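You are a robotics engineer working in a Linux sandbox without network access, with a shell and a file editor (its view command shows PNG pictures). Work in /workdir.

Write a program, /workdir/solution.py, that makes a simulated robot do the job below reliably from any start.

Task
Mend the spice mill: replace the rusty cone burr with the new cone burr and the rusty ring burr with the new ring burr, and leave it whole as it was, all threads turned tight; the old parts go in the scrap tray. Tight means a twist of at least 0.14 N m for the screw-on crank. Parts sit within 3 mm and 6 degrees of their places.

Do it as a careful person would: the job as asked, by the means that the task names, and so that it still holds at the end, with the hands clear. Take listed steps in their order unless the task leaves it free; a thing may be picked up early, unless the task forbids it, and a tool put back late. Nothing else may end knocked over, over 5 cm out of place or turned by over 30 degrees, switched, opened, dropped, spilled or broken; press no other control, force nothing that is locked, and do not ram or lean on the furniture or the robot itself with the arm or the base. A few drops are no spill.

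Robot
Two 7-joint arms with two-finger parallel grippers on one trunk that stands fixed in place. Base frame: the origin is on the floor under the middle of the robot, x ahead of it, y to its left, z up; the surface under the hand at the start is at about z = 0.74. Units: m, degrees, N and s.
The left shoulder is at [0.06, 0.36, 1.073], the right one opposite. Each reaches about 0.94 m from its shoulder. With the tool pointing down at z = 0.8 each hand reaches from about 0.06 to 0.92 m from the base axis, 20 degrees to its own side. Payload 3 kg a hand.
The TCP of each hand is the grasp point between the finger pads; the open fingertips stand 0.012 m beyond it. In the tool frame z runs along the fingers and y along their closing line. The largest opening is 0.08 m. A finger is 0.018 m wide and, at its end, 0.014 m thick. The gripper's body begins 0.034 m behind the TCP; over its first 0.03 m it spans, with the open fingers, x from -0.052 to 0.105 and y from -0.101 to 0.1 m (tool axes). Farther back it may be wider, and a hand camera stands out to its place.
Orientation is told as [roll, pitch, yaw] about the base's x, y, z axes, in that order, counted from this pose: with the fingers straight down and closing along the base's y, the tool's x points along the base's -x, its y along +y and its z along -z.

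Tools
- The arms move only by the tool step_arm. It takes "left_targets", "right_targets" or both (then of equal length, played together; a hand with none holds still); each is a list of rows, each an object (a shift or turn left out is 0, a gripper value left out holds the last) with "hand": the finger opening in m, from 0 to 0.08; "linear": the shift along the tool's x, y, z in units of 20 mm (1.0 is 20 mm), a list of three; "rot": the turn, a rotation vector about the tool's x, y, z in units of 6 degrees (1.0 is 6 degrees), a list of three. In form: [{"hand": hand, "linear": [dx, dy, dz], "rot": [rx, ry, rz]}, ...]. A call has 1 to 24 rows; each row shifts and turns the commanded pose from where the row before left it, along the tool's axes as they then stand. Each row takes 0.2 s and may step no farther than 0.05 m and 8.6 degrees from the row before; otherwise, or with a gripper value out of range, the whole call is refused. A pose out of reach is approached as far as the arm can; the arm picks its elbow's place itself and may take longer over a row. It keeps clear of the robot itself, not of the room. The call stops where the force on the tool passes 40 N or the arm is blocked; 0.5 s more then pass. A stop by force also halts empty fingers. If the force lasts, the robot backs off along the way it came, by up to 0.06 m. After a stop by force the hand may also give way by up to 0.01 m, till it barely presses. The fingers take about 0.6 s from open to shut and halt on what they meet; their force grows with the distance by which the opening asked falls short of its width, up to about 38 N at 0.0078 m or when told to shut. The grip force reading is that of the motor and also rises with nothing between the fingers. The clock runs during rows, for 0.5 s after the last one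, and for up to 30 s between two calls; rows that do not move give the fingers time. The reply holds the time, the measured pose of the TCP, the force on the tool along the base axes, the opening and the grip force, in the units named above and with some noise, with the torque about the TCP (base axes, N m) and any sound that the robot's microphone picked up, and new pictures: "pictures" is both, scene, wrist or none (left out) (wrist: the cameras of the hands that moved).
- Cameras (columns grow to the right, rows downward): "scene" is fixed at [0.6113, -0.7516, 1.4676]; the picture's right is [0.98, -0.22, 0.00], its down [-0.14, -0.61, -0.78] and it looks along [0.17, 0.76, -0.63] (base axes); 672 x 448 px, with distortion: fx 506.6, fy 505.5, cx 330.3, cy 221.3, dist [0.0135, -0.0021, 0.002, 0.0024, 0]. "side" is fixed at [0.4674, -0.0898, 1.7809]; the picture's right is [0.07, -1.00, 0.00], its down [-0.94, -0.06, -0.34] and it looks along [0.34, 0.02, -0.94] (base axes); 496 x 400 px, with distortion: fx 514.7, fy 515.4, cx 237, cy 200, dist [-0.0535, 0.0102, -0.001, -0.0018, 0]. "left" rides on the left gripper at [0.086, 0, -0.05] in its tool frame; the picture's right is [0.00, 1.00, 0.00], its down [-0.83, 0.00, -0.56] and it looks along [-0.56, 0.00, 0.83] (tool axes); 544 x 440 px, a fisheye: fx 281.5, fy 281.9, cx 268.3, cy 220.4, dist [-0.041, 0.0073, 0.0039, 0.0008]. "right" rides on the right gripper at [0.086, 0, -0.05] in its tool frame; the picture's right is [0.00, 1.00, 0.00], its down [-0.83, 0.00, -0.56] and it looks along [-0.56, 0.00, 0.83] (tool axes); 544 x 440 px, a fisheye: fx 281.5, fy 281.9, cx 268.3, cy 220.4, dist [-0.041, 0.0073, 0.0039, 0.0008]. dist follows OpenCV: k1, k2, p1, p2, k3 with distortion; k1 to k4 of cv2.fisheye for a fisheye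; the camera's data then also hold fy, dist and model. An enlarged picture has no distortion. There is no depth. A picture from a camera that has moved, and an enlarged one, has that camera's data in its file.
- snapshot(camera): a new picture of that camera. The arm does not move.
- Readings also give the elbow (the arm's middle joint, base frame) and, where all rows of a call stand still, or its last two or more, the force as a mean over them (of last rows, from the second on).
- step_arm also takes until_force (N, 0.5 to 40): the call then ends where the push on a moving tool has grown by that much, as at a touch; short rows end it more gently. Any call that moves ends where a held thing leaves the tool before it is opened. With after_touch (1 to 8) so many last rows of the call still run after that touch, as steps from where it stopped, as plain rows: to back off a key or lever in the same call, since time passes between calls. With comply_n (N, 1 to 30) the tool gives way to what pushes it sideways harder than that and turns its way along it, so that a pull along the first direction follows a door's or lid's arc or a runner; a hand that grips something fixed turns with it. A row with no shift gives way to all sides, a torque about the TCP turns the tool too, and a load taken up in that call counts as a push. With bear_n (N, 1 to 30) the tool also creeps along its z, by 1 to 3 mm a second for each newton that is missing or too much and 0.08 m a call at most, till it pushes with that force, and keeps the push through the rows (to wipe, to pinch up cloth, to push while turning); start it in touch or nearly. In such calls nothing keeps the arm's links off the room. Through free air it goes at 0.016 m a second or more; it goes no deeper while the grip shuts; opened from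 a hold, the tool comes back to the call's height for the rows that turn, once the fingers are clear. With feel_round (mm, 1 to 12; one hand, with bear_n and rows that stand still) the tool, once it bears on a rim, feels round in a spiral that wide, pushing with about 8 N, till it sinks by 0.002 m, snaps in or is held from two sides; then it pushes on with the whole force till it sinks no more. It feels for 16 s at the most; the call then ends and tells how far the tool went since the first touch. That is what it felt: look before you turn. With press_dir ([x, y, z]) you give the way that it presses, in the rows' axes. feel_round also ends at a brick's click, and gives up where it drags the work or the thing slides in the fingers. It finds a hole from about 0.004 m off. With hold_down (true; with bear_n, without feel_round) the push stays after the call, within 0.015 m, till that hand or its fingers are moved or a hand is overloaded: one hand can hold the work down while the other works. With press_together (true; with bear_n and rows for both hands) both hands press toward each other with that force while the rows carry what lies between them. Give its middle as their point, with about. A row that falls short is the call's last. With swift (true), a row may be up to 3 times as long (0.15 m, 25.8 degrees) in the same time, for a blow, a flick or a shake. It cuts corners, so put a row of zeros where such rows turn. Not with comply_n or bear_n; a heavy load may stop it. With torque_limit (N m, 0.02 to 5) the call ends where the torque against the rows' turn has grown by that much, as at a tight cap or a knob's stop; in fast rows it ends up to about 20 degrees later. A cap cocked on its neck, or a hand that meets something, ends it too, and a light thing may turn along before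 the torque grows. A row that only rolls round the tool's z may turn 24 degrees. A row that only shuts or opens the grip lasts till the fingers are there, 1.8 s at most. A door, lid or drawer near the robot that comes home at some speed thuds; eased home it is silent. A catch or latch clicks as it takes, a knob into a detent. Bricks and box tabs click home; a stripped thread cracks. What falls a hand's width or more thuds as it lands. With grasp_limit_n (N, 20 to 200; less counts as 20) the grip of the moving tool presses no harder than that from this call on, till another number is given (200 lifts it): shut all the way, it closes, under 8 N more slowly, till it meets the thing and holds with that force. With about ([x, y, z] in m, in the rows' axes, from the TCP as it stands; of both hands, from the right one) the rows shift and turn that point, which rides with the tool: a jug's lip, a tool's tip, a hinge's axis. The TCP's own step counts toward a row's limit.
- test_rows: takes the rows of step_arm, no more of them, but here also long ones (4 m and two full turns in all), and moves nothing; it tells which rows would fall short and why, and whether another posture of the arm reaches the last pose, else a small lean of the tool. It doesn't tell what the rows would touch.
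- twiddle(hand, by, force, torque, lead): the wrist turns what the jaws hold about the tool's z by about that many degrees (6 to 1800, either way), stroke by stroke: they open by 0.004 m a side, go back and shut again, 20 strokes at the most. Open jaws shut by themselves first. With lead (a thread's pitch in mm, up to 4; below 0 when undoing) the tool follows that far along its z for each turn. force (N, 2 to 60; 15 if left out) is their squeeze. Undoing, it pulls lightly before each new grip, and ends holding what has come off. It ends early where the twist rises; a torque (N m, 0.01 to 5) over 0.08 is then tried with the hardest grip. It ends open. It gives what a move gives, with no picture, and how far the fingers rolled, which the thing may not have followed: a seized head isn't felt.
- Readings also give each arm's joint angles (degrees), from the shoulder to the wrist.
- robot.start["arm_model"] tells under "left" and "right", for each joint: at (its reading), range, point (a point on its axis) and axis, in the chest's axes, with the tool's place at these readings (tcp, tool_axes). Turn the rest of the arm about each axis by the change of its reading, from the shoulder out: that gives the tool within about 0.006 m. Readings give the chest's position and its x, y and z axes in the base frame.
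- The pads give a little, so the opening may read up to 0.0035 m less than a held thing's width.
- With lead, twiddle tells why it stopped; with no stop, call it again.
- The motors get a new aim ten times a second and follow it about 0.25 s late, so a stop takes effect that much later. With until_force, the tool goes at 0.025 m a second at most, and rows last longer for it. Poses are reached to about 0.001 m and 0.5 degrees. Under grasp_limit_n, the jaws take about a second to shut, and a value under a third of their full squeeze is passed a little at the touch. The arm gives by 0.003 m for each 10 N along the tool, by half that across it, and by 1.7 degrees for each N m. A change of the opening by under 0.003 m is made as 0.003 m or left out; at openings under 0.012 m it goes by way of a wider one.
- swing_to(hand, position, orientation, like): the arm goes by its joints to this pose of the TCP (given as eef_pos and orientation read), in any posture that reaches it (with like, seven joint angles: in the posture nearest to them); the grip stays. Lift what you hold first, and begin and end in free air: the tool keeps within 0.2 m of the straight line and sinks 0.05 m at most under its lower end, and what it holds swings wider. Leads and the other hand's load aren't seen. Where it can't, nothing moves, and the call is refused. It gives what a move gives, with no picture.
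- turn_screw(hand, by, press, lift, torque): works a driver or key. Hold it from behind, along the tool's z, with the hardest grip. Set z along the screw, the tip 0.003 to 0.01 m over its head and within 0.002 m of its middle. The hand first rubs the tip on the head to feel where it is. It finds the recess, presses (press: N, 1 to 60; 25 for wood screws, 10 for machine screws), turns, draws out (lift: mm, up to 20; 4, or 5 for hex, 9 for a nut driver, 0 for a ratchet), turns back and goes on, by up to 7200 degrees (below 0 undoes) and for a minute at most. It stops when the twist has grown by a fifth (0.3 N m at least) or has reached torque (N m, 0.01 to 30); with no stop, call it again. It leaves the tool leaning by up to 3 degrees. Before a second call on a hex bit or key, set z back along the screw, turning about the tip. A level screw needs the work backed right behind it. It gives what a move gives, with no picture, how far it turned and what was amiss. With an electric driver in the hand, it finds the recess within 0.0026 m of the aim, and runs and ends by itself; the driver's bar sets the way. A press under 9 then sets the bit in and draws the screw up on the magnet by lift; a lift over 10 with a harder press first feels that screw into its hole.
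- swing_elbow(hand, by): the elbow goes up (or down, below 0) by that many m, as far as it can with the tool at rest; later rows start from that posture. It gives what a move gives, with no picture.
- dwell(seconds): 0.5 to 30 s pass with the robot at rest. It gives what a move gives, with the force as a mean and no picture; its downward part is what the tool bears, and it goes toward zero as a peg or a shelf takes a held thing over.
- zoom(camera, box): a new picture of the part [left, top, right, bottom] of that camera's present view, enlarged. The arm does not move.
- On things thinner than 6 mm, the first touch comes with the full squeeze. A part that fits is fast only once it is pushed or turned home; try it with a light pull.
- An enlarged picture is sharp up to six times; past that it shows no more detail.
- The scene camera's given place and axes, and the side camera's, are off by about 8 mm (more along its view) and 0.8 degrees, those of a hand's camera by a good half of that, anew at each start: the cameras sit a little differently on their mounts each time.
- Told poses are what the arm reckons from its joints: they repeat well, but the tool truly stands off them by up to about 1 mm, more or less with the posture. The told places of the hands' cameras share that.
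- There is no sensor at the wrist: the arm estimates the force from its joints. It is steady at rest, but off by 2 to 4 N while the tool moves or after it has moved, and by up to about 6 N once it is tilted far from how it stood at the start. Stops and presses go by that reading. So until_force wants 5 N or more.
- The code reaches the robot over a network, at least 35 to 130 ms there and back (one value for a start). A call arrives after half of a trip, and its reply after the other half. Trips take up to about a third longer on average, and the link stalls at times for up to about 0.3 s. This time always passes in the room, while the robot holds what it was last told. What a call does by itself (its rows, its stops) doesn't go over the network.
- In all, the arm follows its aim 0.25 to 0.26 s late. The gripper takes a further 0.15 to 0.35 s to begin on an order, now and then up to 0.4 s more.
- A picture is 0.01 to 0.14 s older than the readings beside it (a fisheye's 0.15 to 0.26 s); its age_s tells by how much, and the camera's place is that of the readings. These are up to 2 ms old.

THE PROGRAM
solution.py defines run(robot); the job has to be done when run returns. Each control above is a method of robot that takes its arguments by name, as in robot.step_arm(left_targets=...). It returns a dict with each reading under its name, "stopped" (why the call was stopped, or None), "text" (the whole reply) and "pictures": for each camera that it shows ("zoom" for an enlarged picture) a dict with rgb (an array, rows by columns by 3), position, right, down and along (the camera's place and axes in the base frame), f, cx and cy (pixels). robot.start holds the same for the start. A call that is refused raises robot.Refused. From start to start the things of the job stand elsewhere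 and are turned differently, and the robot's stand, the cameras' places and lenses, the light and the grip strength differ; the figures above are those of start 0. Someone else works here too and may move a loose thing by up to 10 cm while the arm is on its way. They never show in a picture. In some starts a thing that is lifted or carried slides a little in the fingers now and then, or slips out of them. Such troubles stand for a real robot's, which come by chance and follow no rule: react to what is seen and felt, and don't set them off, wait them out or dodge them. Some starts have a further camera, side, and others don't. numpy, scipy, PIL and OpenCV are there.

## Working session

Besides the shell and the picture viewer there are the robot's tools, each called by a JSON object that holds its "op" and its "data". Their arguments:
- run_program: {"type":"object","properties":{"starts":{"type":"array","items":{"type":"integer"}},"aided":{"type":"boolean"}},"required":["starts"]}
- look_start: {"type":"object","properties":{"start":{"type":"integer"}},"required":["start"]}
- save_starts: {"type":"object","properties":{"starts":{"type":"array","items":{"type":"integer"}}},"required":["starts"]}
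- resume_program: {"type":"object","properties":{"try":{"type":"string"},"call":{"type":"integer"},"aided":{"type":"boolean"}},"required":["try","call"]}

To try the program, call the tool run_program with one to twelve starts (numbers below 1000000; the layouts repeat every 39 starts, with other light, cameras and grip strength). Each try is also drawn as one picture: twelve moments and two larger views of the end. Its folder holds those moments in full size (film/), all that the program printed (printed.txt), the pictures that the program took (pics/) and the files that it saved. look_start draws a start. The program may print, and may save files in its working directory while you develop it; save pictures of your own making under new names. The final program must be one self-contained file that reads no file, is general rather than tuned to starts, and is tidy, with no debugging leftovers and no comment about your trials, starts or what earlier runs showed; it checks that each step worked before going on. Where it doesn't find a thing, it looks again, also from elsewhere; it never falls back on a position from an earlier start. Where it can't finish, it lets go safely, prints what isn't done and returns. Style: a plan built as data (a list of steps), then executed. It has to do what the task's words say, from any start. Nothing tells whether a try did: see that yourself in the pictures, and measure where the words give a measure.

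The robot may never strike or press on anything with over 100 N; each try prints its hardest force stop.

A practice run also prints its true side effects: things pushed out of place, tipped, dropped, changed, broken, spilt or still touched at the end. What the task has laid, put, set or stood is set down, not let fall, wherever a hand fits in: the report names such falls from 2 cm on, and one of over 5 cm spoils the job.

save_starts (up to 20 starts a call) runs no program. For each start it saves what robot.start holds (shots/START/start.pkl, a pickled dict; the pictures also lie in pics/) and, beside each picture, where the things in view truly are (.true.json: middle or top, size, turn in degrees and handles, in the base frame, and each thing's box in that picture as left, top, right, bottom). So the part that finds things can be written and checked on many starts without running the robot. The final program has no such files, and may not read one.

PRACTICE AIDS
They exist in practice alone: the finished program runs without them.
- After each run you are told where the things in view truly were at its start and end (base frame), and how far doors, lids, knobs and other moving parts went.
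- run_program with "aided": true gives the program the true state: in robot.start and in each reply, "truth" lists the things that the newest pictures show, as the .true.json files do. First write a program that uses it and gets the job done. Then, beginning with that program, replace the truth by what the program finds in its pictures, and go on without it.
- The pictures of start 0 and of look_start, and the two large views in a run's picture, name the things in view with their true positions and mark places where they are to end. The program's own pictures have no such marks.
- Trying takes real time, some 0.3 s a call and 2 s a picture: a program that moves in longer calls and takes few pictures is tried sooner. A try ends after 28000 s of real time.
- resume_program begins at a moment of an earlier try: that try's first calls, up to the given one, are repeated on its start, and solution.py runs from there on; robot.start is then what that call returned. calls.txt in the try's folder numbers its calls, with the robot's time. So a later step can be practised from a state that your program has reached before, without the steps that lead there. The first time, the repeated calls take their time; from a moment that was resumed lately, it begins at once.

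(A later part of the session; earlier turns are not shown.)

```bash
cd /workdir; cat src/c_view.py src/d_shapes.py src/d_things.py
```

```text
class View:
    """One picture of a hand camera, with its geometry."""

    def __init__(self, arm, picture):
        self.arm, self.rgb = arm, np.asarray(picture["rgb"])
        self.told_place = np.array(picture["position"], float)
        told = np.column_stack([picture["right"], picture["down"], picture["along"]])
        self.told_axes = Rotation.from_matrix(told).as_matrix()
        self.focal = np.float32([picture["f"], picture.get("fy", picture["f"])])
        self.centre = np.float32([picture["cx"], picture["cy"]])
        self.fisheye = list(picture["dist"]) if picture.get("model") == "fisheye" else None
        self.size = np.array(self.rgb.shape[1::-1])
        self.colour = np.log(cv2.GaussianBlur(self.rgb.astype(np.float32), (0, 0), 1) + 4)
        self.edges = self.find_edges()

    def find_edges(self):
        """Thin edges as vectors at twice the angle of their normals, of length one where they are clear."""
        shade = np.sqrt(self.rgb.astype(np.float32) / 255 + 0.02)
        shade = cv2.GaussianBlur(shade, (0, 0), 0.7 if self.fisheye else 1.3)
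        across, down = (cv2.Sobel(shade, cv2.CV_32F, *order) / 8 for order in ((1, 0), (0, 1)))
        doubled = ((across + 1j * down) ** 2).sum(-1)
        slope = np.sqrt(doubled) * 1e4
        thin = cv2.Canny(np.int16(slope.real), np.int16(slope.imag), 20, 40, L2gradient=True) > 0
        edges = thin * doubled / (np.abs(doubled) + 0.008 ** 2)
        return np.dstack([edges.real, edges.imag]).astype(np.float32)

    def frame(self):
        """Place and axes of the camera, corrected for how it sits on its mount."""
        shift, turn = self.arm.mount[:3], self.arm.mount[3:]
        return self.told_place + self.told_axes @ shift, self.told_axes @ Rotation.from_rotvec(turn).as_matrix()

    def project(self, points):
        place, axes = self.frame()
        return self.pixels((points - place) @ axes)

    def pixels(self, local):
        """Pixels of points that are given in the camera's axes."""
        if self.fisheye is None:
            return local[..., :2] / np.maximum(local[..., 2:], 1e-3) * self.focal + self.centre
        across = np.hypot(local[..., :1], local[..., 1:2]) + 1e-9
        angle = np.arctan2(across, local[..., 2:])
        angle = angle * np.polyval([*self.fisheye[::-1], 1], angle ** 2)
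        return local[..., :2] / across * angle * self.focal + self.centre

    def sample(self, image, pixels):
        """Values of an image at pixels (an array of at least three dimensions); zero outside."""
        flat = pixels.reshape(-1, *pixels.shape[-2:]).astype(np.float32)
        values = cv2.remap(image, flat, None, cv2.INTER_LINEAR)
        return values.reshape(pixels.shape[:-1] + image.shape[2:])

    def trace(self, outline, poses):
        """Pixels of an outline at each pose, and the stretch in the picture that each of them stands for."""
        axes = np.float32(Rotation.from_euler("ZYZ", poses[:, 3:], degrees=True).as_matrix())
        place, view_axes = self.frame()
        camera = np.float32((place - poses[:, None, :3]) @ axes)
        points, tangents, *normals = (outline[:, first:first + 3] for first in (0, 3, 6, 9))
        facing = np.maximum(*(camera[:, 0] @ normal.T - (points * normal).sum(1) for normal in normals))
        facing = facing > GRAZING * np.linalg.norm(camera, axis=-1)
        points, tangents = (np.tile(vectors, (len(poses), 1, 1)) for vectors in (points, tangents))
        flanks = outline[:, 12] != 0
        girth, flare = outline[flanks, 12:].T
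        x, y, z = np.moveaxis(camera - outline[flanks, :3], -1, 0)
        cosine = flare * z / (np.hypot(x, y) + 1e-9)
        bearing = np.arctan2(y, x) + np.sign(girth) * np.arccos(cosine.clip(-1, 1))
        radial = np.dstack([np.cos(bearing), np.sin(bearing)])
        points[:, flanks, :2] += np.abs(girth)[:, None] * radial
        tangents[:, flanks, :2] += (flare * outline[flanks, 5])[:, None] * radial
        facing[:, flanks] = np.abs(cosine) < 1
        turn = axes.swapaxes(1, 2) @ np.float32(view_axes)
        pixels, ahead = (self.pixels((spots - camera) @ turn) for spots in (points, points + 0.1 * tangents))
        return pixels, (ahead - pixels) * facing[..., None]

    def match(self, outline, poses, slack):
        """For each pose, the share of the outline that has an edge along it within the slack.

        It is the geometric mean over two directions at right angles, so one straight edge counts for nothing."""
        distance = np.linalg.norm(poses[:, :3].mean(0) + outline[:, :3].mean(0) - self.frame()[0])
        blur = max(slack * self.focal[0] / distance, 1.0)
        field = cv2.GaussianBlur(self.edges, (0, 0), blur) * float(blur * np.sqrt(2 * np.pi))
        field /= np.maximum(np.linalg.norm(field, axis=-1, keepdims=True), 1)
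        shares = []
        for some in np.array_split(poses, len(poses) // 500 + 1):
            pixels, stretch = self.trace(np.float32(outline), some)
            stretch, edges = (pairs.view(np.complex64)[..., 0] for pairs in (stretch, self.sample(field, pixels)))
            length = np.abs(stretch) + 1e-9
            doubled = stretch ** 2 / length
            support = -(doubled * edges.conj()).real / length
            met, whole = ((weight * length).sum(1).clip(0) ** 2 - np.abs((weight * doubled).sum(1)) ** 2
                          for weight in (support, 1))
            shares.append(np.sqrt(met.clip(0) / (whole + 1e-6)))
        return np.concatenate(shares)

    def fit(self, outline, pose, spans, step, moves=np.eye(6), doubt=0.0):
        """The pose [x, y, z, yaw, lean, spin] near a given one that matches best, and its share.

        It is sought within spans along the moves; a metre's departure costs doubt of the share."""
        degrees = np.degrees(1 / np.linalg.norm(outline[:, :3], axis=1).max())
        spans, units = np.asarray(spans, float), np.array([1, 1, 1, degrees, degrees, degrees])
        moves, counts = (moves * units[:, None])[spans > 0], np.round(spans / units / step)[spans > 0]

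        def rate(offsets):
            shares = self.match(outline, pose + offsets @ moves, max(0.6 * step, 0.0003))
            return shares - doubt * np.linalg.norm(offsets, axis=1)

        offsets = step * grid(*[np.arange(-count, count + 1) for count in counts])
        shares, peaks = rate(offsets), []
        while len(peaks) < 6 and shares.max() > -1:
            peaks.append(offsets[shares.argmax()])
            shares[np.abs(offsets - peaks[-1]).max(1) < 1.5 * step] = -1
        while step > 0.0001:
            step *= 0.6
            offsets = np.array(peaks)[:, None] + step * grid(*[[0, -1, 1]] * len(moves))
            shares = rate(np.vstack(offsets)).reshape(len(peaks), -1)
            peaks = offsets[np.arange(len(peaks)), shares.argmax(1)]
        return pose + peaks[shares.max(1).argmax()] @ moves, shares.max()

    def redness(self, points):
        """How much redder than green the picture is at the points, as a rule."""
        red, green, _ = self.sample(self.colour, self.project(points)[None])[0].T
        return np.median(red - green)


def edge(places, tangents, *normals):
    """Outline points [place, tangent, normal, other normal, girth, flare], seen from where either normal faces."""
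    units = [normal / np.linalg.norm(normal, axis=-1, keepdims=True) for normal in (normals[0], normals[-1])]
    return np.pad(np.hstack(np.broadcast_arrays(places, tangents, *units)), ((0, 0), (0, 2)))


def line(start, end, *normals):
    start, end = np.array(start, float), np.array(end, float)
    count = int(np.clip(np.linalg.norm(end - start) / 0.004, 2, 14))
    places = start + np.outer((np.arange(count) + 0.5) / count, end - start)
    return edge(places, (end - start) / count, *normals or [UP])


def circle(radius, z, *normals, x=0.0):
    """A round edge; the normals of its faces are given as (outward, upward)."""
    count = int(np.clip(radius * 1400, 12, 40))
    radial = rotation(np.arange(count) * 360 / count)[..., 0]
    tangents = np.cross(UP, radial) * 2 * np.pi * radius / count
    return edge(radial * radius + [x, 0, z], tangents, *(radial * out + UP * up for out, up in normals or [(0, 1)]))


def rectangle(x, y, z, outward=0.0, upward=1.0):
    corners = np.array([[x, y, z], [-x, y, z], [-x, -y, z], [x, -y, z], [x, y, z]])
    normals = np.array([[0, 1, 0], [-1, 0, 0], [0, -1, 0], [1, 0, 0]]) * outward + UP * upward
    return np.vstack([line(*side) for side in zip(corners, corners[1:], normals)])


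def turned(radii, heights, x=0.0):
    """A turned body: the edges of its ends, and points of its axis that their girth sets out to its flanks."""
    flares = np.diff(radii) / np.diff(heights)
    axis = np.vstack([line([x, 0, low], [x, 0, high]) for low, high in zip(heights, heights[1:])])
    axis[:, 12:] = np.c_[np.interp(axis[:, 2], heights, radii), flares[np.searchsorted(heights, axis[:, 2]) - 1]]
    ends = [circle(radii[end], heights[end], (1, -flares[end]), (0, up), x=x) for end, up in ((0, -1), (-1, 1))]
    return np.vstack([axis, axis * np.r_[np.ones(12), -1, 1], *ends])


def raised(outline, z):
    return outline + np.eye(14)[2] * z


RIM = np.vstack([circle(0.0499, 0.0544), circle(0.0473, 0.0545)])
COLLAR = np.vstack([circle(0.025, 0.094), circle(0.029, 0.0935), circle(0.004, 0.1672)])


# height of the pads along the part; opening; yaws from the part's and tilts of the hand;
# whether tilting the hand up (1) or down (-1) rights the part; how good a way it is
Grip = namedtuple("Grip", "height opening turns tilts righting worth")
# a way to rest on a surface: height of the foot, tilt of the axis along the yaw, turn about the axis
Rest = namedtuple("Rest", "rise lean spin outline grips")
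ANY_TURN, ANY_TILT = np.arange(0, 360, 10), [0, -22, 25, 45]


class Thing:
    """Something on the table; place is the middle of its foot."""

    def __init__(self, name, where, rounds, details=(), fallen=(), **measures):
        self.name, self.where, self.seen, self.loose = name, where, where == "mill", bool(fallen)
        self.doubts, self.tried = [], []    # places and grasps that came to nothing
        self.place, self.yaw, self.rounds = None, 0.0, np.vstack(rounds)
        self.__dict__.update(measures)
        grips = [Grip(self.hold, self.opening, self.turns, [self.tilt], 0, 0.25),
                 Grip(self.hold, self.opening, ANY_TURN if self.tilt else self.turns, [0, -22, 22], 0, 0.15)
                 ] if self.loose else []
        self.rest = Rest(0, 0, 0, np.vstack([*rounds, *details]), grips)
        self.rests = [self.rest, *fallen]

    def fallen(self):
        return self.rest.lean != 0

    def held_by(self, arm):
        return abs(arm.width - self.width) < 0.003 or (self.fallen() and 0.008 < arm.width < 0.062)

    def pose(self):
        return np.array([*self.place, self.yaw, self.rest.lean, self.rest.spin])

    def point(self, height):
        """The point of its axis that far from its foot."""
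        return self.place + rotation(self.yaw, self.rest.lean) @ UP * height

    def grasps(self, grip):
        """The hand poses of a grip, with the fingertips clear of what it rests on."""
        point = self.point(grip.height)
        point[2] = max(point[2], self.place[2] - self.rest.rise + 0.0145)
        return np.array([[*point, self.yaw + turn, tilt] for turn in grip.turns for tilt in grip.tilts])

    def promise(self, grasps):
        """For each hand pose: one, or less if the like has been tried in vain."""
        return 0.2 ** sum(np.abs(wrap(grasps[:, 3:] - tried)).max(1) < 20 for tried in self.tried)

    def righted(self, grip, tilt):
        """The tilt of the hand that puts it down, if it was taken at the given one."""
        return np.clip(tilt - grip.righting * self.rest.lean, *TILTS)

    def blocks(self):
        """Blocks (middle, yaw, half sizes, corner radius, top) that cover it."""
        if self.name == "mill":
            return [(self.place, self.yaw, 0.066, 0.008, TABLE + 0.05), (self.place, self.yaw, 0.06, 0.003, PLATE),
                    (self.place, 0, 0, 0.005, SHAFT)]
        if self.name == "tray":
            walls = (((0.078, 0), (0, 0.058)), ((0, 0.058), (0.078, 0)))
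            return [(self.place + side * rotation(self.yaw) @ [*middle, 0], self.yaw, half, 0.002, TABLE + 0.018)
                    for middle, half in walls for side in (-1, 1)]
        if self.name == "crank" and not self.fallen():
            middle = self.place + rotation(self.yaw) @ [KNOB / 2, 0, 0]
            return [(middle, self.yaw, (KNOB / 2, 0), 0.014, self.place[2] + self.height)]
        return [(self.place, 0, 0, self.radius, self.place[2] + self.height)]


def lying_grips(hold, opening, middle):
    """Grips that stand a lying part up, and others that only bring it into the open."""
    return [Grip(hold, opening, [0], [-22], 1, 1), Grip(hold, opening, [180], [48], -1, 0.9),
            Grip(middle, 0.066, [0, 90, 180, 270], ANY_TILT, 0, 0.15), Grip(middle, 0.066, ANY_TURN, ANY_TILT, 0, 0.02)]


def upended(rise, outline, hold, opening, turns=ANY_TURN, lean=-180):
    """The rest of a part on its head, from which it is first laid on its side."""
    grips = [Grip(hold, opening, turns, [-27], 1, 1), Grip(hold, opening, [0, 180], ANY_TILT, 0, 0.15),
             Grip(hold, opening, ANY_TURN, ANY_TILT, 0, 0.02)]
    return Rest(rise, lean, 0, outline, grips)


def make_things():
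    """period: turn after which it looks the same (0 if round); seat: height of the foot on the mill;
    entry: how far above that the part meets the mill; hold, opening, turns, tilt: the grip that mounts it."""
    burr = dict(seat=PLATE, period=0, tilt=LEAN, turns=ANY_TURN)
    rounds = [circle(0.0188, 0.0238), circle(0.0218, 0.024), circle(0.023, 0.0228, (0.7, 1)),
              circle(0.0158, 0, (-1, 0.3)), circle(0.023, 0.001, (1, 0))]
    body = np.vstack([turned([0.023, 0.023], [0.0005, 0.0235]), rounds[0], circle(0.0158, 0, (0, -1))])
    ring = dict(burr, rounds=rounds, core=circle(0.021, 0.02), radius=0.023, height=0.024, entry=0.02, hold=0.022,
                width=0.0455, opening=0.07,
                fallen=[upended(0.024, body, 0.002, 0.07), Rest(0.023, -90, 0, body, lying_grips(0.02, 0.07, 0.012))])

    rounds = [circle(0.0086, 0.042, (0.2, 1)), circle(0.0046, 0.042), circle(0.0146, 0.0002, (1, 0.2))]
    body = np.vstack([turned([0.0148, 0.0086, 0.0086], [0, 0.023, 0.042]), rounds[1], circle(0.0046, 0, (0, -1))])
    cone = dict(burr, rounds=rounds, core=circle(0.0066, 0.038), radius=0.0145, height=0.042, entry=0.08, hold=0.037,
                width=0.0164, opening=0.045, fallen=[Rest(0.0142, -98.5, 0, body, lying_grips(0.034, 0.045, 0.021))])

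    rounds = [circle(0.0134, 0.022), circle(0.0038, 0.022), circle(0.014, 0.0005, (1, 0))]
    details = [circle(0.0105, 0.034, x=KNOB), *(line([0.015, y, 0.0025], [0.052, y, 0.0025]) for y in (-0.0067, 0.0067))]
    body = np.vstack([turned([0.0137, 0.0137], [0, 0.022]),
                      turned([0.0035, 0.0112, 0.0112, 0.007], [0.0045, 0.021, 0.031, 0.037], x=KNOB),
                      *(line([0.014, y, z], [KNOB, y, z], [0, y, 0], [0, 0, z - 0.002])
                        for y in (-0.0055, 0.0055) for z in (0, 0.0045))])
    crank = dict(rounds=rounds, details=details, radius=0.078, height=0.038, period=360, seat=HUB, entry=0.005,
                 hold=0.018, width=0.0272, opening=0.044, tilt=0, turns=np.array([75, 105, 255, 285]), wound=TURNS,
                 fallen=[*(Rest(0.014, -90, spin, body, lying_grips(0.018, 0.046, 0.012)) for spin in (-90, 90)),
                         upended(0.0245, body, 0.006, 0.046, [0], -167)])

    details = [line([0.012 * x, y, 0.0565], [0.046 * x, y, 0.0565]) for x in (-1, 1) for y in (-0.006, 0.006)]
    body = turned([0.0285, 0.0285, 0.0505], [0, 0.018, 0.054])
    grips = [Grip(0.055, 0.044, [180], [tilt], -1, worth) for tilt, worth in ((62, 1), (50, 0.5))]
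    hopper = dict(rounds=[RIM, circle(0.011, 0.062), circle(0.0046, 0.062)], details=details, radius=0.051, height=0.062,
                  period=180, seat=PLATE + 0.006, entry=0.03, hold=0.055, width=0.0217, opening=0.038, tilt=0,
                  turns=np.array([0, 180]),
                  fallen=[Rest(0.0258, -67, 0, body, [*grips, Grip(0.009, 0.078, [0, -20, 20], [35, 48], 0, 0.1)]),
                          upended(0.062, body, 0.005, 0.078)])
    things = [
        Thing("mill", "table", [rectangle(0.062, 0.062, 0.0855), rectangle(0.068, 0.068, 0.004, 1, -0.15)],
              radius=0.075, height=0.15, period=90),
        Thing("tray", "table", [rectangle(0.08, 0.06, 0.025)], radius=0.09, height=0.025, period=180),
        Thing("crank", "mill", **crank), Thing("hopper", "mill", **hopper),
        Thing("rusty ring", "mill", **ring), Thing("rusty cone", "mill", **cone),
        Thing("new ring", "table", **ring), Thing("new cone", "table", **cone),
    ]
    return {thing.name: thing for thing in things}
```

```bash
cd /workdir; cat src/e_room.py src/f_eyes.py src/g_plan.py
```

```text
class TableMap:
    """The table from above: where it is bare, and where pale, tall things (the leaflet, walls) stand."""

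    CELL = 0.004
    CORNER = np.array([0.15, -0.9])

    def __init__(self):
        self.cells = self.CORNER + self.CELL * grid(np.arange(280), np.arange(420)).reshape(280, 420, 2)
        self.bare = np.zeros(self.cells.shape[:2], bool)
        self.pale = self.bare.copy()

    def top_view(self, view, image, height=0.0):
        return view.sample(image, view.project(np.dstack([self.cells, np.full(self.bare.shape, TABLE + height)])))

    def colours(self, view, height=0.0):
        """Logarithms of red, green and blue against those of the table, and where the bare table shows."""
        colour = self.top_view(view, view.colour, height)
        middle = (np.abs(self.cells - [0.6, 0]) < [0.2, 0.6]).all(-1) & (colour.max(-1) > 3)
        red, green, blue = np.moveaxis(colour - np.median(colour[middle], 0), -1, 0)
        return red, green, blue, (green - red > -0.09) & (green - blue > -0.12) & (green > -1)

    def suspects(self, view, thing, others):
        """The places where a picture most suggests a thing, away from the others."""
        size, height = np.hypot(thing.radius, thing.height / 2), thing.height / 2
        red, green, _, bare = self.colours(view, height)
        spread = lambda image, by: cv2.GaussianBlur(np.float32(image), (0, 0), by / self.CELL)
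        if not thing.loose:
            sign = (red - green > 0.9) & (red > -0.6) if thing.name == "tray" else ~bare & (green < -0.7) & (red < -0.2)
            shown = self.top_view(view, view.colour, height).max(-1) > 0.5
            score = spread(sign & shown & (np.abs(self.cells - [0.6, 0]) < [0.35, 0.6]).all(-1), size / 2)
        else:
            sharp = self.top_view(view, cv2.blur(np.linalg.norm(view.edges, axis=-1) ** 8, (3, 3)), height)
            reach = np.arange(-30, 31) * self.CELL
            border = np.float32(np.abs(np.hypot(reach, reach[:, None]) - 1.2 * size - 0.008) < 0.008)
            score = spread(sharp, size / 2) * cv2.filter2D(np.float32(bare), -1, border / border.sum()) ** 4
            score *= self.to_tall > 0
        for other in others:
            score[apart(self.cells, other.place) < other.radius + 0.015] = 0
        places = []
        for _ in range(5):
            places.append(np.array([*self.cells.reshape(-1, 2)[score.argmax()], TABLE]))
            score[apart(self.cells, places[-1]) < 1.5 * size] = 0
        return places

    def add(self, view):
        _, green, blue, bare = self.colours(view)
        self.bare |= bare
        self.pale |= ~bare & (np.minimum(green, blue) > -0.5)
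        _, patches = cv2.connectedComponents(cv2.morphologyEx(np.uint8(self.pale & ~self.bare), cv2.MORPH_OPEN, np.ones((7, 7))))
        tall = np.uint8((patches > 0) & (np.bincount(patches.ravel())[patches] * self.CELL ** 2 > 0.06 ** 2))
        taken = cv2.morphologyEx(np.uint8(~self.bare), cv2.MORPH_OPEN, np.ones((3, 3)))
        self.to_tall, self.to_taken = (self.CELL * cv2.distanceTransform(1 - mask, cv2.DIST_L2, 5)
                                       for mask in (tall, taken))

    def lookup(self, layer, points):
        index = np.round((points[..., :2] - self.CORNER) / self.CELL).astype(int).clip(0, np.array(layer.shape) - 1)
        return layer[index[..., 0], index[..., 1]]

    def gap(self, points):
        """Distance of points from the tall things, which lean back a little."""
        height = points[..., 2] - TABLE
        away = self.lookup(self.to_tall, points)
        return np.maximum(away + 0.3 * np.minimum(height, 0.27), height - 0.27)


def hand_balls(opening):
    """Balls [x, y, z, radius] that cover the hand, in tool axes from the middle of the pads."""
    balls = [(0, side * (opening / 2 + y), z, 0.012) for side in (-1, 1) for y, z in ((0.005, 0), (0.016, -0.022))]
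    balls += [(0, y, z, 0.029) for y in np.linspace(-0.078, 0.078, 7) for z in (-0.064, -0.098)]
    balls += [(-0.04, 0, -0.061, 0.019), (-0.04, 0, -0.08, 0.019), (0.092, 0, -0.071, 0.03),
              (0, 0, -0.14, 0.05), (0, -0.06, -0.145, 0.035), (0, 0, -0.19, 0.06)]
    return np.array(balls)


def block_gap(points, middle, yaw, half, radius, top):
    """Distance of points from an upright block with rounded corners that stands on the table."""
    local = (points[..., :2] - middle[:2]) @ rotation(yaw)[:2, :2]
    across = np.linalg.norm(np.maximum(np.abs(local) - half, 0), axis=-1) - radius
    return np.hypot(np.maximum(across, 0), np.maximum(points[..., 2] - top, 0))


class Eyes:
    """Finds things by fitting their outlines to enlarged pictures."""

    def __init__(self, things, table):
        self.things, self.table, self.mill = things, table, things["mill"]

    def mounted(self):
        return [part for part in self.things.values() if part.where == "mill"]

    def outline(self, thing, rest):
        """What shows of a thing; for the mill, with the parts that are on it."""
        if thing is not self.mill:
            return rest.outline
        hopper = self.things["hopper"]
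        parts, collar = ([hopper], []) if hopper.where == "mill" else (self.mounted(), [COLLAR])
        return np.vstack([rest.outline, *collar, *(raised(part.rounds, part.seat - TABLE) for part in parts)])

    def fit(self, view, thing, rest, place, reach):
        """The best pose of a thing within reach of a place, and its share."""
        step = np.clip(thing.radius / 14, 0.002, 0.003 if thing.loose else 0.005)
        step += 0.001 * (rest.lean % 180 != 0)
        depth = 0 if view.arm.mount.any() else step
        turn = 180 if rest.lean % 180 else 0 if rest.lean else thing.period / 2
        pose = np.array([*place, thing.yaw, rest.lean, rest.spin])
        return view.fit(self.outline(thing, rest), pose, [reach, reach, depth, turn, 0, 0], step)

    def mistaken(self, view, part, pose):
        """Whether a likeness of a part is on the leaflet, behind the mill, or in the colour of the part's twin."""
        axes = rotation(*pose[3:5])
        sight_line = np.linspace(pose[:3] + axes @ UP * part.height / 2, view.frame()[0], 60)
        if not self.table.lookup(self.table.to_tall, pose) or not block_gap(sight_line, *self.mill.blocks()[1]).min():
            return True
        if part.period:
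            return False
        redness = view.redness(pose[:3] + part.core[:, :3] @ axes.T)
        log("red", part.name, redness)
        return redness < 0.2 if part.name.startswith("rusty") else redness > 0.33

    def note(self, thing, pose):
        thing.place, thing.yaw, thing.seen = pose[:3], pose[3], True
        if thing is self.mill:
            thing.place = at_height(thing.place, TABLE)
            for part in self.mounted():
                part.place = at_height(thing.place, part.seat if part.place is None else part.place[2])

    def sight(self, arm, thing):
        """Measure a thing where it is expected; gives how far off it is."""
        before = thing.place
        size = np.hypot(thing.radius, thing.height / 2)
        view = arm.look(thing.point(0.6 * thing.height), size + 0.015)
        reach = 0.028 if thing.fallen() else 0.015 if thing.loose else 0.1
        pose, share = self.fit(view, thing, thing.rest, before, reach)
        log("sight", thing.name, share, (pose - thing.pose()) * [1e3, 1e3, 1e3, 1, 1, 1], *truth(thing, pose))
        if share < SEEN:
            (self.mill if thing.where == "mill" else thing).seen = thing.seen = False
            raise Trouble(f"the {thing.name} is not where it was")
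        self.note(thing, pose)
        return np.linalg.norm(thing.place - before)

    def spots(self, arm, thing):
        """Where in the camera's view a thing may be: place, reach, what it would be on, and how it might rest."""
        others = [other for other in self.things.values() if other is not thing and other.seen and other.where == "table"]
        lost = thing.loose and thing.place is not None
        reach = max(thing.radius, 0.04) if lost else 0.04
        spots = [(place, reach, "table", thing.rests if lost else thing.rests[:1])
                 for place in self.table.suspects(arm.snapshot(), thing, others)]
        if lost:
            raised_spots = [(at_height(self.mill.place, thing.seat), 0.003, "mill", thing.rests[:1]),
                            (at_height(self.mill.place, PLATE), 0.055, "table", thing.rests),
                            (at_height(self.things["tray"].place, TRAY_FLOOR), 0.065, "tray", thing.rests)]
            spots += [spot for spot in raised_spots if apart(spot[0], thing.place) < 0.2]
            if all(apart(thing.place, other.place) > other.radius for other in others):
                spots.append((at_height(thing.place, TABLE), reach, "table", thing.rests))
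            spots.sort(key=lambda spot: max(apart(spot[0], thing.place), 0.02) - 0.1 * spot[0][2])
        return [spot for spot in spots if arm.shows(arm.pose, spot[0], 0.12)]

    def find(self, arm, thing):
        """Search what the camera shows for a thing, with less trust in places that have misled before."""
        best, found = FOUND, None
        for place, reach, where, rests in self.spots(arm, thing):
            if best > SURE:
                break
            view = arm.look(place + thing.height / 2 * UP, np.hypot(thing.radius, thing.height / 2) + reach)
            for rest in rests:
                pose, share = self.fit(view, thing, rest, place + rest.rise * UP, reach)
                if share > 0.35: log("find", thing.name, where, place, share, pose, *truth(thing, pose))
                share -= 0.15 * sum(apart(pose, doubt) < 0.02 for doubt in thing.doubts)
                if share > best and not (thing.loose and self.mistaken(view, thing, pose)):
                    best, found = share, (where, rest, pose)
        if found:
            thing.where, thing.rest, pose = found
            self.note(thing, pose)
        return bool(found)

    def in_hand(self, arm, part):
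        """Measure how a part sits in the hand."""
        heading = rotation(arm.pose[3])
        moves = np.eye(6)
        moves[:3, :3] = heading.T
        moves[4, :3] = -np.radians(part.hold) * heading[:, 0]
        pose = np.array([*arm.pose[:3] + arm.axes @ part.offset, arm.pose[3], 0, 0])
        view = arm.look(pose[:3] + 0.7 * part.hold * UP, part.rounds[:, 0].max() + 0.018)
        pose, share = view.fit(part.rounds, pose, [0.008, 0.001, 0.01, 0, 16, 0], 0.002, moves, doubt=12)
        log("inhand", part.name, share, (pose[:3] - arm.pose[:3] + part.hold * UP) @ heading * 1e3, pose[4], "w", arm.width, *truth(part, pose))
        if share < SEEN or abs(pose[4]) > 8:
            return False
        part.offset = arm.axes.T @ (pose[:3] - arm.pose[:3])
        return True

    def rim(self, arm):
        """A picture of the hopper's rim and the rim's middle in the camera's axes; or None."""
        hopper = self.things["hopper"]
        view = arm.look(hopper.point(0.0545), 0.075)
        pose, share = view.fit(RIM, hopper.pose(), [0.027, 0.027, 0.021, 0, 0, 0], 0.003)
        place, axes = view.frame()
        log("rim", share, (pose - hopper.pose())[:3] * 1e3)
        return (view, (pose[:3] + 0.0545 * UP - place) @ axes) if share > FOUND else None

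    def calibrate(self, arm, sightings):
        """Find how the camera sits on its mount from its pictures of the rim; tells whether they agree."""
        def misses(unknown):
            arm.mount = unknown[:6]
            rim = np.r_[unknown[6:], self.things["hopper"].seat + 0.0545]
            seen = [(rim - view.frame()[0]) @ view.frame()[1] - local for view, local in sightings]
            return np.r_[np.concatenate(seen) / 0.0006, unknown[:3] / 0.008, np.degrees(unknown[3:6]) / 0.5]

        best = least_squares(misses, np.r_[np.zeros(6), self.mill.place[:2]], x_scale=1e-3)
        self.note(self.mill, np.r_[best.x[6:], TABLE, self.mill.yaw])
        log("calibrate", arm.hand, len(sightings), best.x[:3] * 1e3, np.abs(misses(best.x)[:-6]).max() * 0.6)
        return np.abs(misses(best.x)[:-6]).max() < 3


class Planner:
    """Chooses arms, hand poses and parking places."""

    def __init__(self, robot, arms, things, table):
        self.robot, self.arms, self.things, self.table = robot, arms, things, table

    def clearance(self, arm, joints, part):
        """Least gap between the arm and the things, leaving out those that it is working on."""
        place, tool, joint_points, joint_axes = arm.chain(joints)
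        balls = hand_balls(0.08 if part is None else 0.066 if part.fallen() else part.opening)
        forearm = [joint_points[:, 4] * (1 - back) + joint_points[:, 3] * back + side * joint_axes[:, 5]
                   for back in (0, 0.3) for side in (-0.06, 0.06)]
        points = np.hstack([place[:, None] + balls[:, :3] @ tool.swapaxes(1, 2), np.stack(forearm, 1)])
        radii = np.r_[balls[:, 3], [0.065] * len(forearm)]
        gap = np.where(points[..., 2] - radii < TABLE, -1, self.table.gap(points) - radii)
        for thing in self.things.values():
            if thing is not part and thing.place is not None and thing.where != "hand":
                gaps = np.min([block_gap(points, *block) for block in thing.blocks()], 0) - radii
                if part and "mill" in (thing.name, thing.where):
                    gaps[apart(place, thing.place) < 0.01] = 1
                gap = np.minimum(gap, gaps * (2.5 if thing.name == "tray" else 1))
        for other in self.arms:
            if other is not arm:
                away = apart(points, other.home) - 0.12
                gap = np.minimum(gap, np.maximum(away, other.home[2] - 0.02 - points[..., 2]) - radii)
        return gap.min(1)

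    def route(self, start, targets, roll=0):
        """Corners of the way up, across and down to each target, with a roll there."""
        start = np.broadcast_to(start, targets.shape)
        return [start, *(at_height(pose, np.maximum(pose[..., 2], TRAVEL)) for pose in (start, targets)),
                targets, targets + [0, 0, 0, roll, 0]]

    def rate(self, arm, targets, part=None, roll=0, from_home=False):
        """Each target with its yaw wound the better way round, and a score that is positive if it can be reached."""
        start, joints = (arm.home, arm.home_joints) if from_home else (arm.pose, arm.joints)
        near = wrap(targets[:, 3] - start[3])
        both = np.vstack([targets, targets])
        both[:, 3] = start[3] + np.r_[near, near - 360 * np.sign(near)]
        joints, score = np.tile(joints, (len(both), 1)), np.ones(len(both))
        corners = self.route(start, both, roll)
        for leg in range(1, len(corners)):
            for poses in between(corners[leg - 1], corners[leg], 0.04, 15):
                joints, spare = arm.follow(joints, poses)
                score = np.minimum(score, (spare - 3) / (25 if leg > 2 else 1))
                if leg > 2:
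                    score = np.minimum(score, (self.clearance(arm, joints, part) - 0.002) / 0.03)
        score *= 1 - np.abs(both[:, 3] - start[3]) / 3600
        better = score.reshape(2, -1).argmax(0) * len(targets) + np.arange(len(targets))
        return both[better], score[better]

    def choose(self, arm, targets, merits, part=None, roll=0):
        """The best target that the robot, too, says it can reach, if need be by way of home; or None."""
        for other in self.arms:
            if other is not arm:
                other.go_home()
        enough = 0.6 * np.minimum(self.rate(arm, targets, part, roll, from_home=True)[1], merits).max()
        for least in (max(enough, 0), 0):
            wound, scores = self.rate(arm, targets, part, roll)
            scores = np.minimum(scores, merits)
            for _ in range(6):
                if scores.max() <= least:
                    break
                target = wound[scores.argmax()]
                corners = self.route(arm.pose, target)
                poses = [*np.linspace(corners[1], corners[2], 18), target]
                reply = self.robot.test_rows(**{f"{arm.hand}_targets": arm.rows(poses)})
                if not any("fall short" in key for key in reply):
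                    return target
                scores[(np.abs(wound - target) < [0.05, 0.05, 1, 25, 90]).all(1)] = 0
            arm.go_home()
        return None

    def free_spots(self, arm, part, count=12):
        """Bare places on the table for a part, well away from everything else yet near the mill and the arm."""
        spots = grid(np.arange(0.38, 0.7, 0.035), np.arange(-0.56, 0.43, 0.035), [TABLE])
        room = self.table.lookup(self.table.to_taken, spots) + 0.05
        for thing in self.things.values():
            if thing.place is not None:
                room = np.minimum(room, np.min([block_gap(spots, *block) for block in thing.blocks()], 0))
        room -= part.radius
        merit = np.minimum(room, 0.12) - 0.15 * apart(spots, self.things["mill"].place)
        merit += np.minimum(spots[:, 0] - 0.48, 0) + np.minimum(0.64 - apart(spots, arm.shoulder), 0)
        return spots[[index for index in np.argsort(-merit) if room[index] > 0.03][:count]]

    def tray_spots(self, part):
        tray = self.things["tray"]
        spots = tray.place + grid([-0.04, 0, 0.04], [-0.018, 0, 0.018], [TRAY_FLOOR - TABLE]) @ rotation(tray.yaw).T
        for other in self.things.values():
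            if other.where == "tray" and other is not part:
                spots = spots[apart(spots, other.place) > part.radius + other.radius + 0.015]
        return spots

    def places(self, arm, part, goal, tilt, turns):
        """Hand poses that put a part, held at one of the turns, down at a goal; their merits; the roll needed there."""
        mill = self.things["mill"]
        if goal == "mill":
            spots = [at_height(mill.place, part.seat)]
            yaws = mill.yaw + part.built + np.asarray(turns) if part.period else part.turns
        else:
            spots = self.tray_spots(part) if goal == "tray" else self.free_spots(arm, part)
            yaws = np.arange(0, 360, 20 if tilt else 60)
        if not len(spots):
            raise Trouble(f"there is no room for the {part.name}")
        targets = np.array([[*spot + part.hold * UP, yaw, tilt] for spot in spots for yaw in yaws])
        merits = np.linspace(0.9, 0.7 if goal == "table" else 0.9, len(targets)) + 0.1 * (goal != "table")
        if part.fallen():
            merits *= (2 + np.cos(np.radians(targets[:, 3] - turns[0]))) / 3    # its top towards the robot
        return targets, merits, -150 if (part.name, goal) == ("crank", "mill") else 0

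    def transfer(self, part, goal):
        """Arm, grip, hand pose and next stop for a part: the goal if one arm can do it well, else the table."""
        grips = part.rest.grips[:1] if part.where == "mill" else part.rest.grips
        ways = [(grip, "table") for grip in grips] + [(grips[0]._replace(worth=1), goal)] * (not part.fallen())
        options = []
        for arm in self.arms:
            at_work = np.linalg.norm(arm.pose[:3] - arm.home[:3]) > 0.05
            for grip, stop in ways:
                grasps = part.grasps(grip)
                scores, merits = self.rate(arm, grasps, part, from_home=True)[1], 1.0
                if scores.max() > 0:
                    targets, merits, roll = self.places(arm, part, stop, part.righted(grip, grip.tilts[0]), grip.turns)
                    merits = np.minimum(merits, self.rate(arm, targets, part, roll, from_home=True)[1])
                    merits = part.promise(grasps) * (merits if part.period and stop == "mill" else merits.max())
                value = np.minimum(scores, merits).max() * grip.worth * (1.1 if at_work else 1)
                options.append((value, arm, grip, merits, stop))
        for value, arm, grip, merits, stop in sorted(options, key=lambda option: -option[0]):
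            grasp = self.choose(arm, part.grasps(grip), merits, part) if value > 0 else None
            if grasp is not None:
                return arm, grip, grasp, stop
        raise Blocked(f"no arm can take the {part.name}")

    def viewpoint(self, arm, point, turn, tilt, height, aside=0.0):
        """A hand pose that shows a point from a height, drawn towards the shoulder as far as need be; or None."""
        outward = (point - arm.shoulder)[:2]
        yaw = np.degrees(np.arctan2(outward[1], outward[0])) - arm.side * turn
        pose = np.array([*point + rotation(yaw) @ [0.05 * tilt / LEAN, aside, 0], yaw, tilt])
        poses = at_height(pose, height) - np.outer(np.arange(7) * 0.025, [*outward / np.linalg.norm(outward), 0, 0, 0])
        poses = poses[[arm.shows(pose, point) for pose in poses]]
        return self.choose(arm, poses, np.linspace(0.4, 0.2, len(poses))) if len(poses) else None
```

```bash
cd /workdir; cat src/h_job.py src/dev.py; cat lg.sh ev.sh
```

```text
class Job:
    """The steps of the plan."""

    def __init__(self, robot):
        self.arms = [Arm(robot, "right"), Arm(robot, "left")]
        self.things = make_things()
        self.mill = self.things["mill"]
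        self.table = TableMap()
        self.eyes = Eyes(self.things, self.table)
        self.planner = Planner(robot, self.arms, self.things, self.table)

    def survey(self):
        for arm, (_, pose) in zip(self.arms, LOOKOUTS):
            arm.through(np.array(pose, float))
        for arm in self.arms:
            self.table.add(arm.snapshot())

    def find(self, *names):
        for name in names:
            thing = self.things[name]
            while not any(self.eyes.find(arm, thing) for arm in self.lookouts(thing)):
                if not thing.doubts:
                    raise Hopeless(f"the {name} is not to be found")
                thing.doubts = []

    def lookouts(self, thing):
        """Bring a camera to one place after another, beginning with where a thing last was."""
        places = LOOKOUTS
        if thing.place is not None:
            places = sorted(LOOKOUTS, key=lambda place: apart(place[1], thing.place))
            arm = min(self.arms, key=lambda arm: apart(arm.pose, thing.place))
            for turn, tilt in (0, 0), (90, 25):
                pose = self.planner.viewpoint(arm, thing.place, turn, tilt, TRAVEL + 0.03)
                if pose is not None:
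                    arm.travel(pose)
                    yield arm
        for hand, pose in places:
            arm, pose = self.arms[hand == "left"], np.array(pose, float)
            if np.abs(arm.pose - pose)[:3].max() > 0.01:
                pose = self.planner.choose(arm, pose[None], 1.0)
                if pose is None:
                    continue
                arm.travel(pose)
            yield arm

    def calibrate(self, hand):
        """Calibrate a hand camera on the hopper's rim, then note how the parts are turned on the mill."""
        arm, hopper = self.arms[hand == "left"], self.things["hopper"]
        for _ in range(3):
            sightings = []
            for view in CALIBRATION_VIEWS:
                pose = self.planner.viewpoint(arm, hopper.point(0.0545), *view)
                if pose is not None:
                    arm.travel(pose)
                    sightings += filter(None, [self.eyes.rim(arm)])
            if len(sightings) > 1 and self.eyes.calibrate(arm, sightings):
                self.eyes.sight(arm, self.mill)
                for part in hopper, self.things["crank"]:
                    self.eyes.sight(arm, part)
                    part.built = part.yaw - self.mill.yaw
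                return
            self.find("mill")
        raise Trouble(f"the {hand} camera cannot be calibrated")

    def move(self, name, goal, tidy=True):
        """Bring a part to its goal, by way of the table if need be, and start afresh after each mishap."""
        part, arm = self.things[name], None
        for _ in range(20):
            try:
                if arm:
                    self.clear_hand(arm, part)
                self.find(*[thing.name for thing in self.things.values() if not thing.seen])
                if part.where == goal == "tray":
                    return
                stop = "table"
                if part.where != "hand":
                    arm, grip, grasp, stop = self.planner.transfer(part, goal)
                    log("transfer", name, arm.hand, grasp, grip.righting, grip.worth, stop)
                    self.pick(arm, part, grip, grasp)
                if self.put(arm, part, stop) and stop == goal:
                    return
            except Trouble as trouble:
                print(f"Trying again: {trouble}.")
                log("TROUBLE", trouble)
                if part.where in ("table", "tray") and not isinstance(trouble, Moved):
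                    part.doubts.append(part.place)
                    part.seen = False
                if isinstance(trouble, Blocked) and tidy:
                    self.make_room(part)
        raise Hopeless(f"the {name} did not get to the {goal}")

    def make_room(self, part):
        """Move aside the parts that stand close to one that cannot be taken."""
        for other in self.things.values():
            if other.loose and other is not part and other.where == "table" and apart(other.place, part.place) < 0.1:
                self.move(other.name, "table", tidy=False)

    def withdraw(self):
        """Set down whatever is still held, and take the hands away."""
        for arm in self.arms:
            if arm.load:
                self.put(arm, arm.load, "table")
            arm.let_go()
            arm.go_home()

    def clear_hand(self, arm, part):
        """Rise with the part if it is still held, else with open fingers."""
        arm.rest()
        if arm.load and not part.held_by(arm):
            part.where, part.place, part.seen = "table", at_height(arm.pose[:3], TABLE), False
        if part.where != "hand":
            arm.let_go()
        arm.rise()

    def check_grip(self, arm, part):
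        if not part.held_by(arm):
            raise Trouble(f"the {part.name} is not in the {arm.hand} hand")

    def pick(self, arm, part, grip, grasp):
        """Correct the grasp by sight on the way down, grip, free the part if it is on the mill, and lift it."""
        turn = grasp[3] - part.yaw
        part.tried.append(grasp[3:].copy())
        back = -tool_axes(grasp)[:, 2] if part.fallen() else UP
        arm.travel(at_height(grasp, TRAVEL))
        arm.grip(grip.opening)
        for thing, away in (self.mill if part.where == "mill" else part, 0.045), (part, 0.025):
            if self.eyes.sight(arm, thing) > 0.012:
                raise Moved(f"the {thing.name} has been moved")
            grasp[:3] = part.grasps(grip)[0, :3]
            grasp[3] += wrap(part.yaw + turn - grasp[3], part.period or 360)
            arm.settle(grasp + [*away * back, 0, 0])
        if not arm.probe(grasp):
            arm.settle(grasp)
        elif not part.fallen() or np.linalg.norm((arm.pose - grasp)[:3]) > 0.016:
            raise Trouble(f"the hand met something on its way to the {part.name}")
        arm.grip(0)
        self.check_grip(arm, part)
        part.turn, part.offset = turn, tool_axes(grasp).T @ (part.place - grasp[:3])
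        part.doubts, part.tried = [], []
        part.upright = part.righted(grip, grasp[4])
        if (part.name, part.where) == ("crank", "mill"):
            self.unscrew(arm, part)
        if part.where == "mill":
            if arm.probe(at_height(arm.pose, part.seat + part.hold + part.entry + 0.006), force=2 * TOUCH):
                raise Trouble(f"the {part.name} does not come off")
        part.where, arm.load = "hand", part
        arm.rise()
        self.check_grip(arm, part)

    def put(self, arm, part, goal):
        """Carry the part to its goal, set it down and let go; tells whether it is seen to sit right."""
        targets, merits, roll = self.planner.places(arm, part, goal, part.upright, [part.turn])
        target = self.planner.choose(arm, targets, merits, part, roll)
        log("put", part.name, goal, target)
        if target is None:
            raise Trouble(f"the {arm.hand} arm cannot put the {part.name} down")
        spot = target[:3] - part.hold * UP
        arm.travel(at_height(target, TRAVEL))
        self.check_grip(arm, part)
        if goal != "table":
            before = self.things[goal].place
            if self.eyes.sight(arm, self.things[goal]) > 0.012:
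                raise Moved(f"the {goal} has been moved")
            spot += self.things[goal].place - before
        if part.fallen():
            arm.through(at_height(target, TABLE + 0.09))
            arm.probe(at_height(target, TABLE + 0.0135), 0.003)
        else:
            self.lower(arm, part, goal, spot, target)
        part.where, part.place, part.yaw, arm.load = goal, spot, arm.pose[3] - part.turn, None
        if (part.name, goal) == ("crank", "mill"):
            self.screw(arm, part)
        arm.let_go()
        arm.through(at_height(arm.pose, arm.pose[2] + 0.045))
        part.seen = not part.fallen()
        off = self.eyes.sight(arm, part) if part.seen else 0
        askew = wrap(part.yaw - self.mill.yaw - part.built, 180) if part.name == "hopper" else 0
        log("settled", off * 1e3, askew)
        arm.rise()
        return part.seen and (goal != "mill" or (off < 0.004 and abs(askew) < 4))

    def lower(self, arm, part, goal, spot, target):
        """Bring the foot of the held part down on a spot, by sight and then by touch."""
        for above in (0.02, 0.006):
            if not self.eyes.in_hand(arm, part) and goal == "mill":
                raise Trouble(f"the {part.name} sits askew in the hand")
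            target[:3] = spot - tool_axes(target) @ part.offset
            arm.settle(at_height(target, min(target[2] + above + (part.entry if goal == "mill" else 0.01), TRAVEL)))
            self.check_grip(arm, part)
        rest = target[2]
        touched = arm.probe(at_height(target, rest - (0.005 if goal == "mill" else 0.012)), 0.003)
        log("touch", touched, (arm.pose[2] - rest) * 1000)
        if goal == "mill" and arm.pose[2] > rest + 0.002:
            arm.feel()
            log("feel", (arm.pose[2] - rest) * 1000, (arm.pose - target)[:2] * 1000)
        self.check_grip(arm, part)
        if abs(arm.pose[2] - rest) > (0.003 if goal == "mill" else 0.012):
            raise Trouble(f"the {part.name} does not go down on the {goal}")

    def stroke(self, arm, crank, way, **options):
        """Turn the crank up (way 1) or down (-1) its thread as far as the wrist goes; gives the reason for a stop."""
        before = arm.pose[3]
        angle = min((arm.roll_room()[way > 0] - 15) // 30 * 30, STROKE)
        stop = arm.roll(way * angle, **options) if angle > 0 else None
        crank.wound -= (arm.pose[3] - before) / 360
        crank.seat = crank.place[2] = HUB + PITCH * np.clip(TURNS - crank.wound, 0, TURNS)
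        log("stroke", crank.wound, arm.pose, stop and stop[:60])
        return stop

    def regrip(self, arm, crank, way):
        """Let go of the hub, turn back and grip it again."""
        angle = -way * min((arm.roll_room()[way < 0] - 15) // 30 * 30, STROKE)
        pose = np.array([*crank.point(crank.hold), arm.pose[3] + angle, 0])
        arm.grip(crank.opening)
        arm.roll(angle)
        arm.settle(pose)
        arm.grip(0)
        self.check_grip(arm, crank)

    def comes_off(self, arm):
        """Try the crank with a light pull; it stays in the hand, raised if it is free."""
        pose = arm.pose
        held = arm.probe(at_height(pose, pose[2] + 0.006), 0.002)
        log("pull", held, (arm.pose[2] - pose[2]) * 1000)
        if held:
            arm.through(pose)
        return not held

    def unscrew(self, arm, crank):
        while crank.wound > -TURNS:
            self.stroke(arm, crank, 1, lead=PITCH)
            if crank.wound < 1 and self.comes_off(arm):
                crank.wound, crank.seat = 0, HUB + PITCH * TURNS
                return
            self.regrip(arm, crank, 1)
        raise Trouble("the crank does not come off")

    def screw(self, arm, crank):
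        """Start the thread under a light push, check that it holds, and turn on until the crank is tight."""
        caught = False
        self.stroke(arm, crank, -1, bear_n=4)
        while crank.wound < TURNS + 3:
            self.regrip(arm, crank, -1)
            pace = 24 if crank.wound < TURNS - 1.9 else 12
            stiff = self.stroke(arm, crank, -1, lead=PITCH, per_row=pace, torque_limit=TIGHT + 0.05)
            if (stiff or crank.wound > TURNS) and arm.roll(-5, per_row=0.5, torque_limit=TIGHT):
                if crank.wound < TURNS - 1.1:
                    raise Trouble("the crank jams on its thread")
                arm.roll(-7, per_row=1, torque_limit=2 * TIGHT)
                return
            if crank.wound > 1.2 and not caught:
                caught = not self.comes_off(arm)
                if not caught:
                    crank.wound, crank.seat = 0, HUB + PITCH * TURNS
                    crank.where, arm.load = "hand", crank
                    raise Trouble("the thread did not catch")
        raise Trouble("the crank does not get tight")


def run(robot):
    job = Job(robot)
    for index, (action, *arguments) in enumerate(PLAN):
        try:
            getattr(job, action)(*arguments)
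        except (Trouble, Hopeless, robot.Refused) as trouble:
            print(f"Stopped: {trouble}. Not done: {PLAN[index:]}")
            try:
                job.withdraw()
            except (Trouble, robot.Refused) as further:
                print(f"The hands could not be taken away: {further}.")
            return
    print("The mill is mended.")


np.set_printoptions(precision=3, suppress=True, linewidth=200)
NAMES = {"mill": "spice mill", "tray": "scrap", "crank": "screw-on crank", "hopper": "hopper", "rusty ring": "rusty ring burr",
         "rusty cone": "rusty cone burr", "new ring": "new ring burr", "new cone": "new cone burr"}
class D: t = 0; calls = 0; fresh = {}
def log(*a):
    with open('log.txt', 'a') as f: print(f"[{D.t:.0f} #{D.calls}]", *[round(float(x), 2) if isinstance(x, (float, np.floating)) else x for x in a], file=f)
class Spy:
    def __init__(s, robot):
        s.robot = robot; s.start = robot.start; s.Refused = robot.Refused; s.note(robot.start)
    def note(s, r):
        D.t = r.get('time', D.t)
        if r.get('truth'): D.fresh = {t['name']: t for t in r['truth']}
        return r
    def __getattr__(s, name):
        def call(**k):
            r = s.note(getattr(s.robot, name)(**k)); D.calls += name != 'test_rows'
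            if r.get('stopped') and 'as much as was asked' not in r['stopped'] and 'torque grew' not in r['stopped']: log('STOP', name, r['stopped'][:90])
            if 'heard' in r.get('text', ''): log('HEARD', r['text'][r['text'].find('heard'):].split('\n')[0])
            return r
        return call
def truth(thing, pose):
    t = D.fresh.get(NAMES[thing.name])
    if t is None: return ()
    if thing.name == 'tray': return 'err', (pose[:2] - t['top'][:2]) * 1e3
    c = np.array(t['centre']); yaw = t['yaw']
    if thing.name == 'mill': c = c - rotation(yaw) @ [0, -0.003, 0]
    if thing.name == 'crank': c = c - rotation(yaw + 90) @ [0.0305, 0, 0]
    if t['tilt'] > 12: return 'truth', t['centre'], t['tilt'], yaw
    return 'err', (pose[:3] - [*c[:2], t['foot_top_z'][0]]) * 1e3, 'tilt', t['tilt']
_run = run
def run(robot):
    _run(Spy(robot))
#!/bin/bash
# lg.sh run from to : compact log
grep -v "^\[[0-9]* #[0-9]*\] \(red\|rim\|stroke\|inhand\|touch\|settled\|calibrate\|pull\)" runs/$1/log.txt | sed 's/  */ /g; s/\[ /[/g; s/ \]/]/g' | awk -v a=${2:-0} -v b=${3:-99999} '{t=substr($1,2)+0} t>=a && t<=b' | cut -c1-${4:-170}
#!/bin/bash
# events only
./lg.sh "$1" "$2" "$3" ${4:-150} | grep "=====\|DROP\|TROUBLE\|STOP\|transfer\|put \|LAB\|HEARD" | awk '{k=$0; sub(/^\[[^]]*\] /,"",k); if (k==p) n++; else {if(n) print "   x" n+1; n=0; print}; p=k}'
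```

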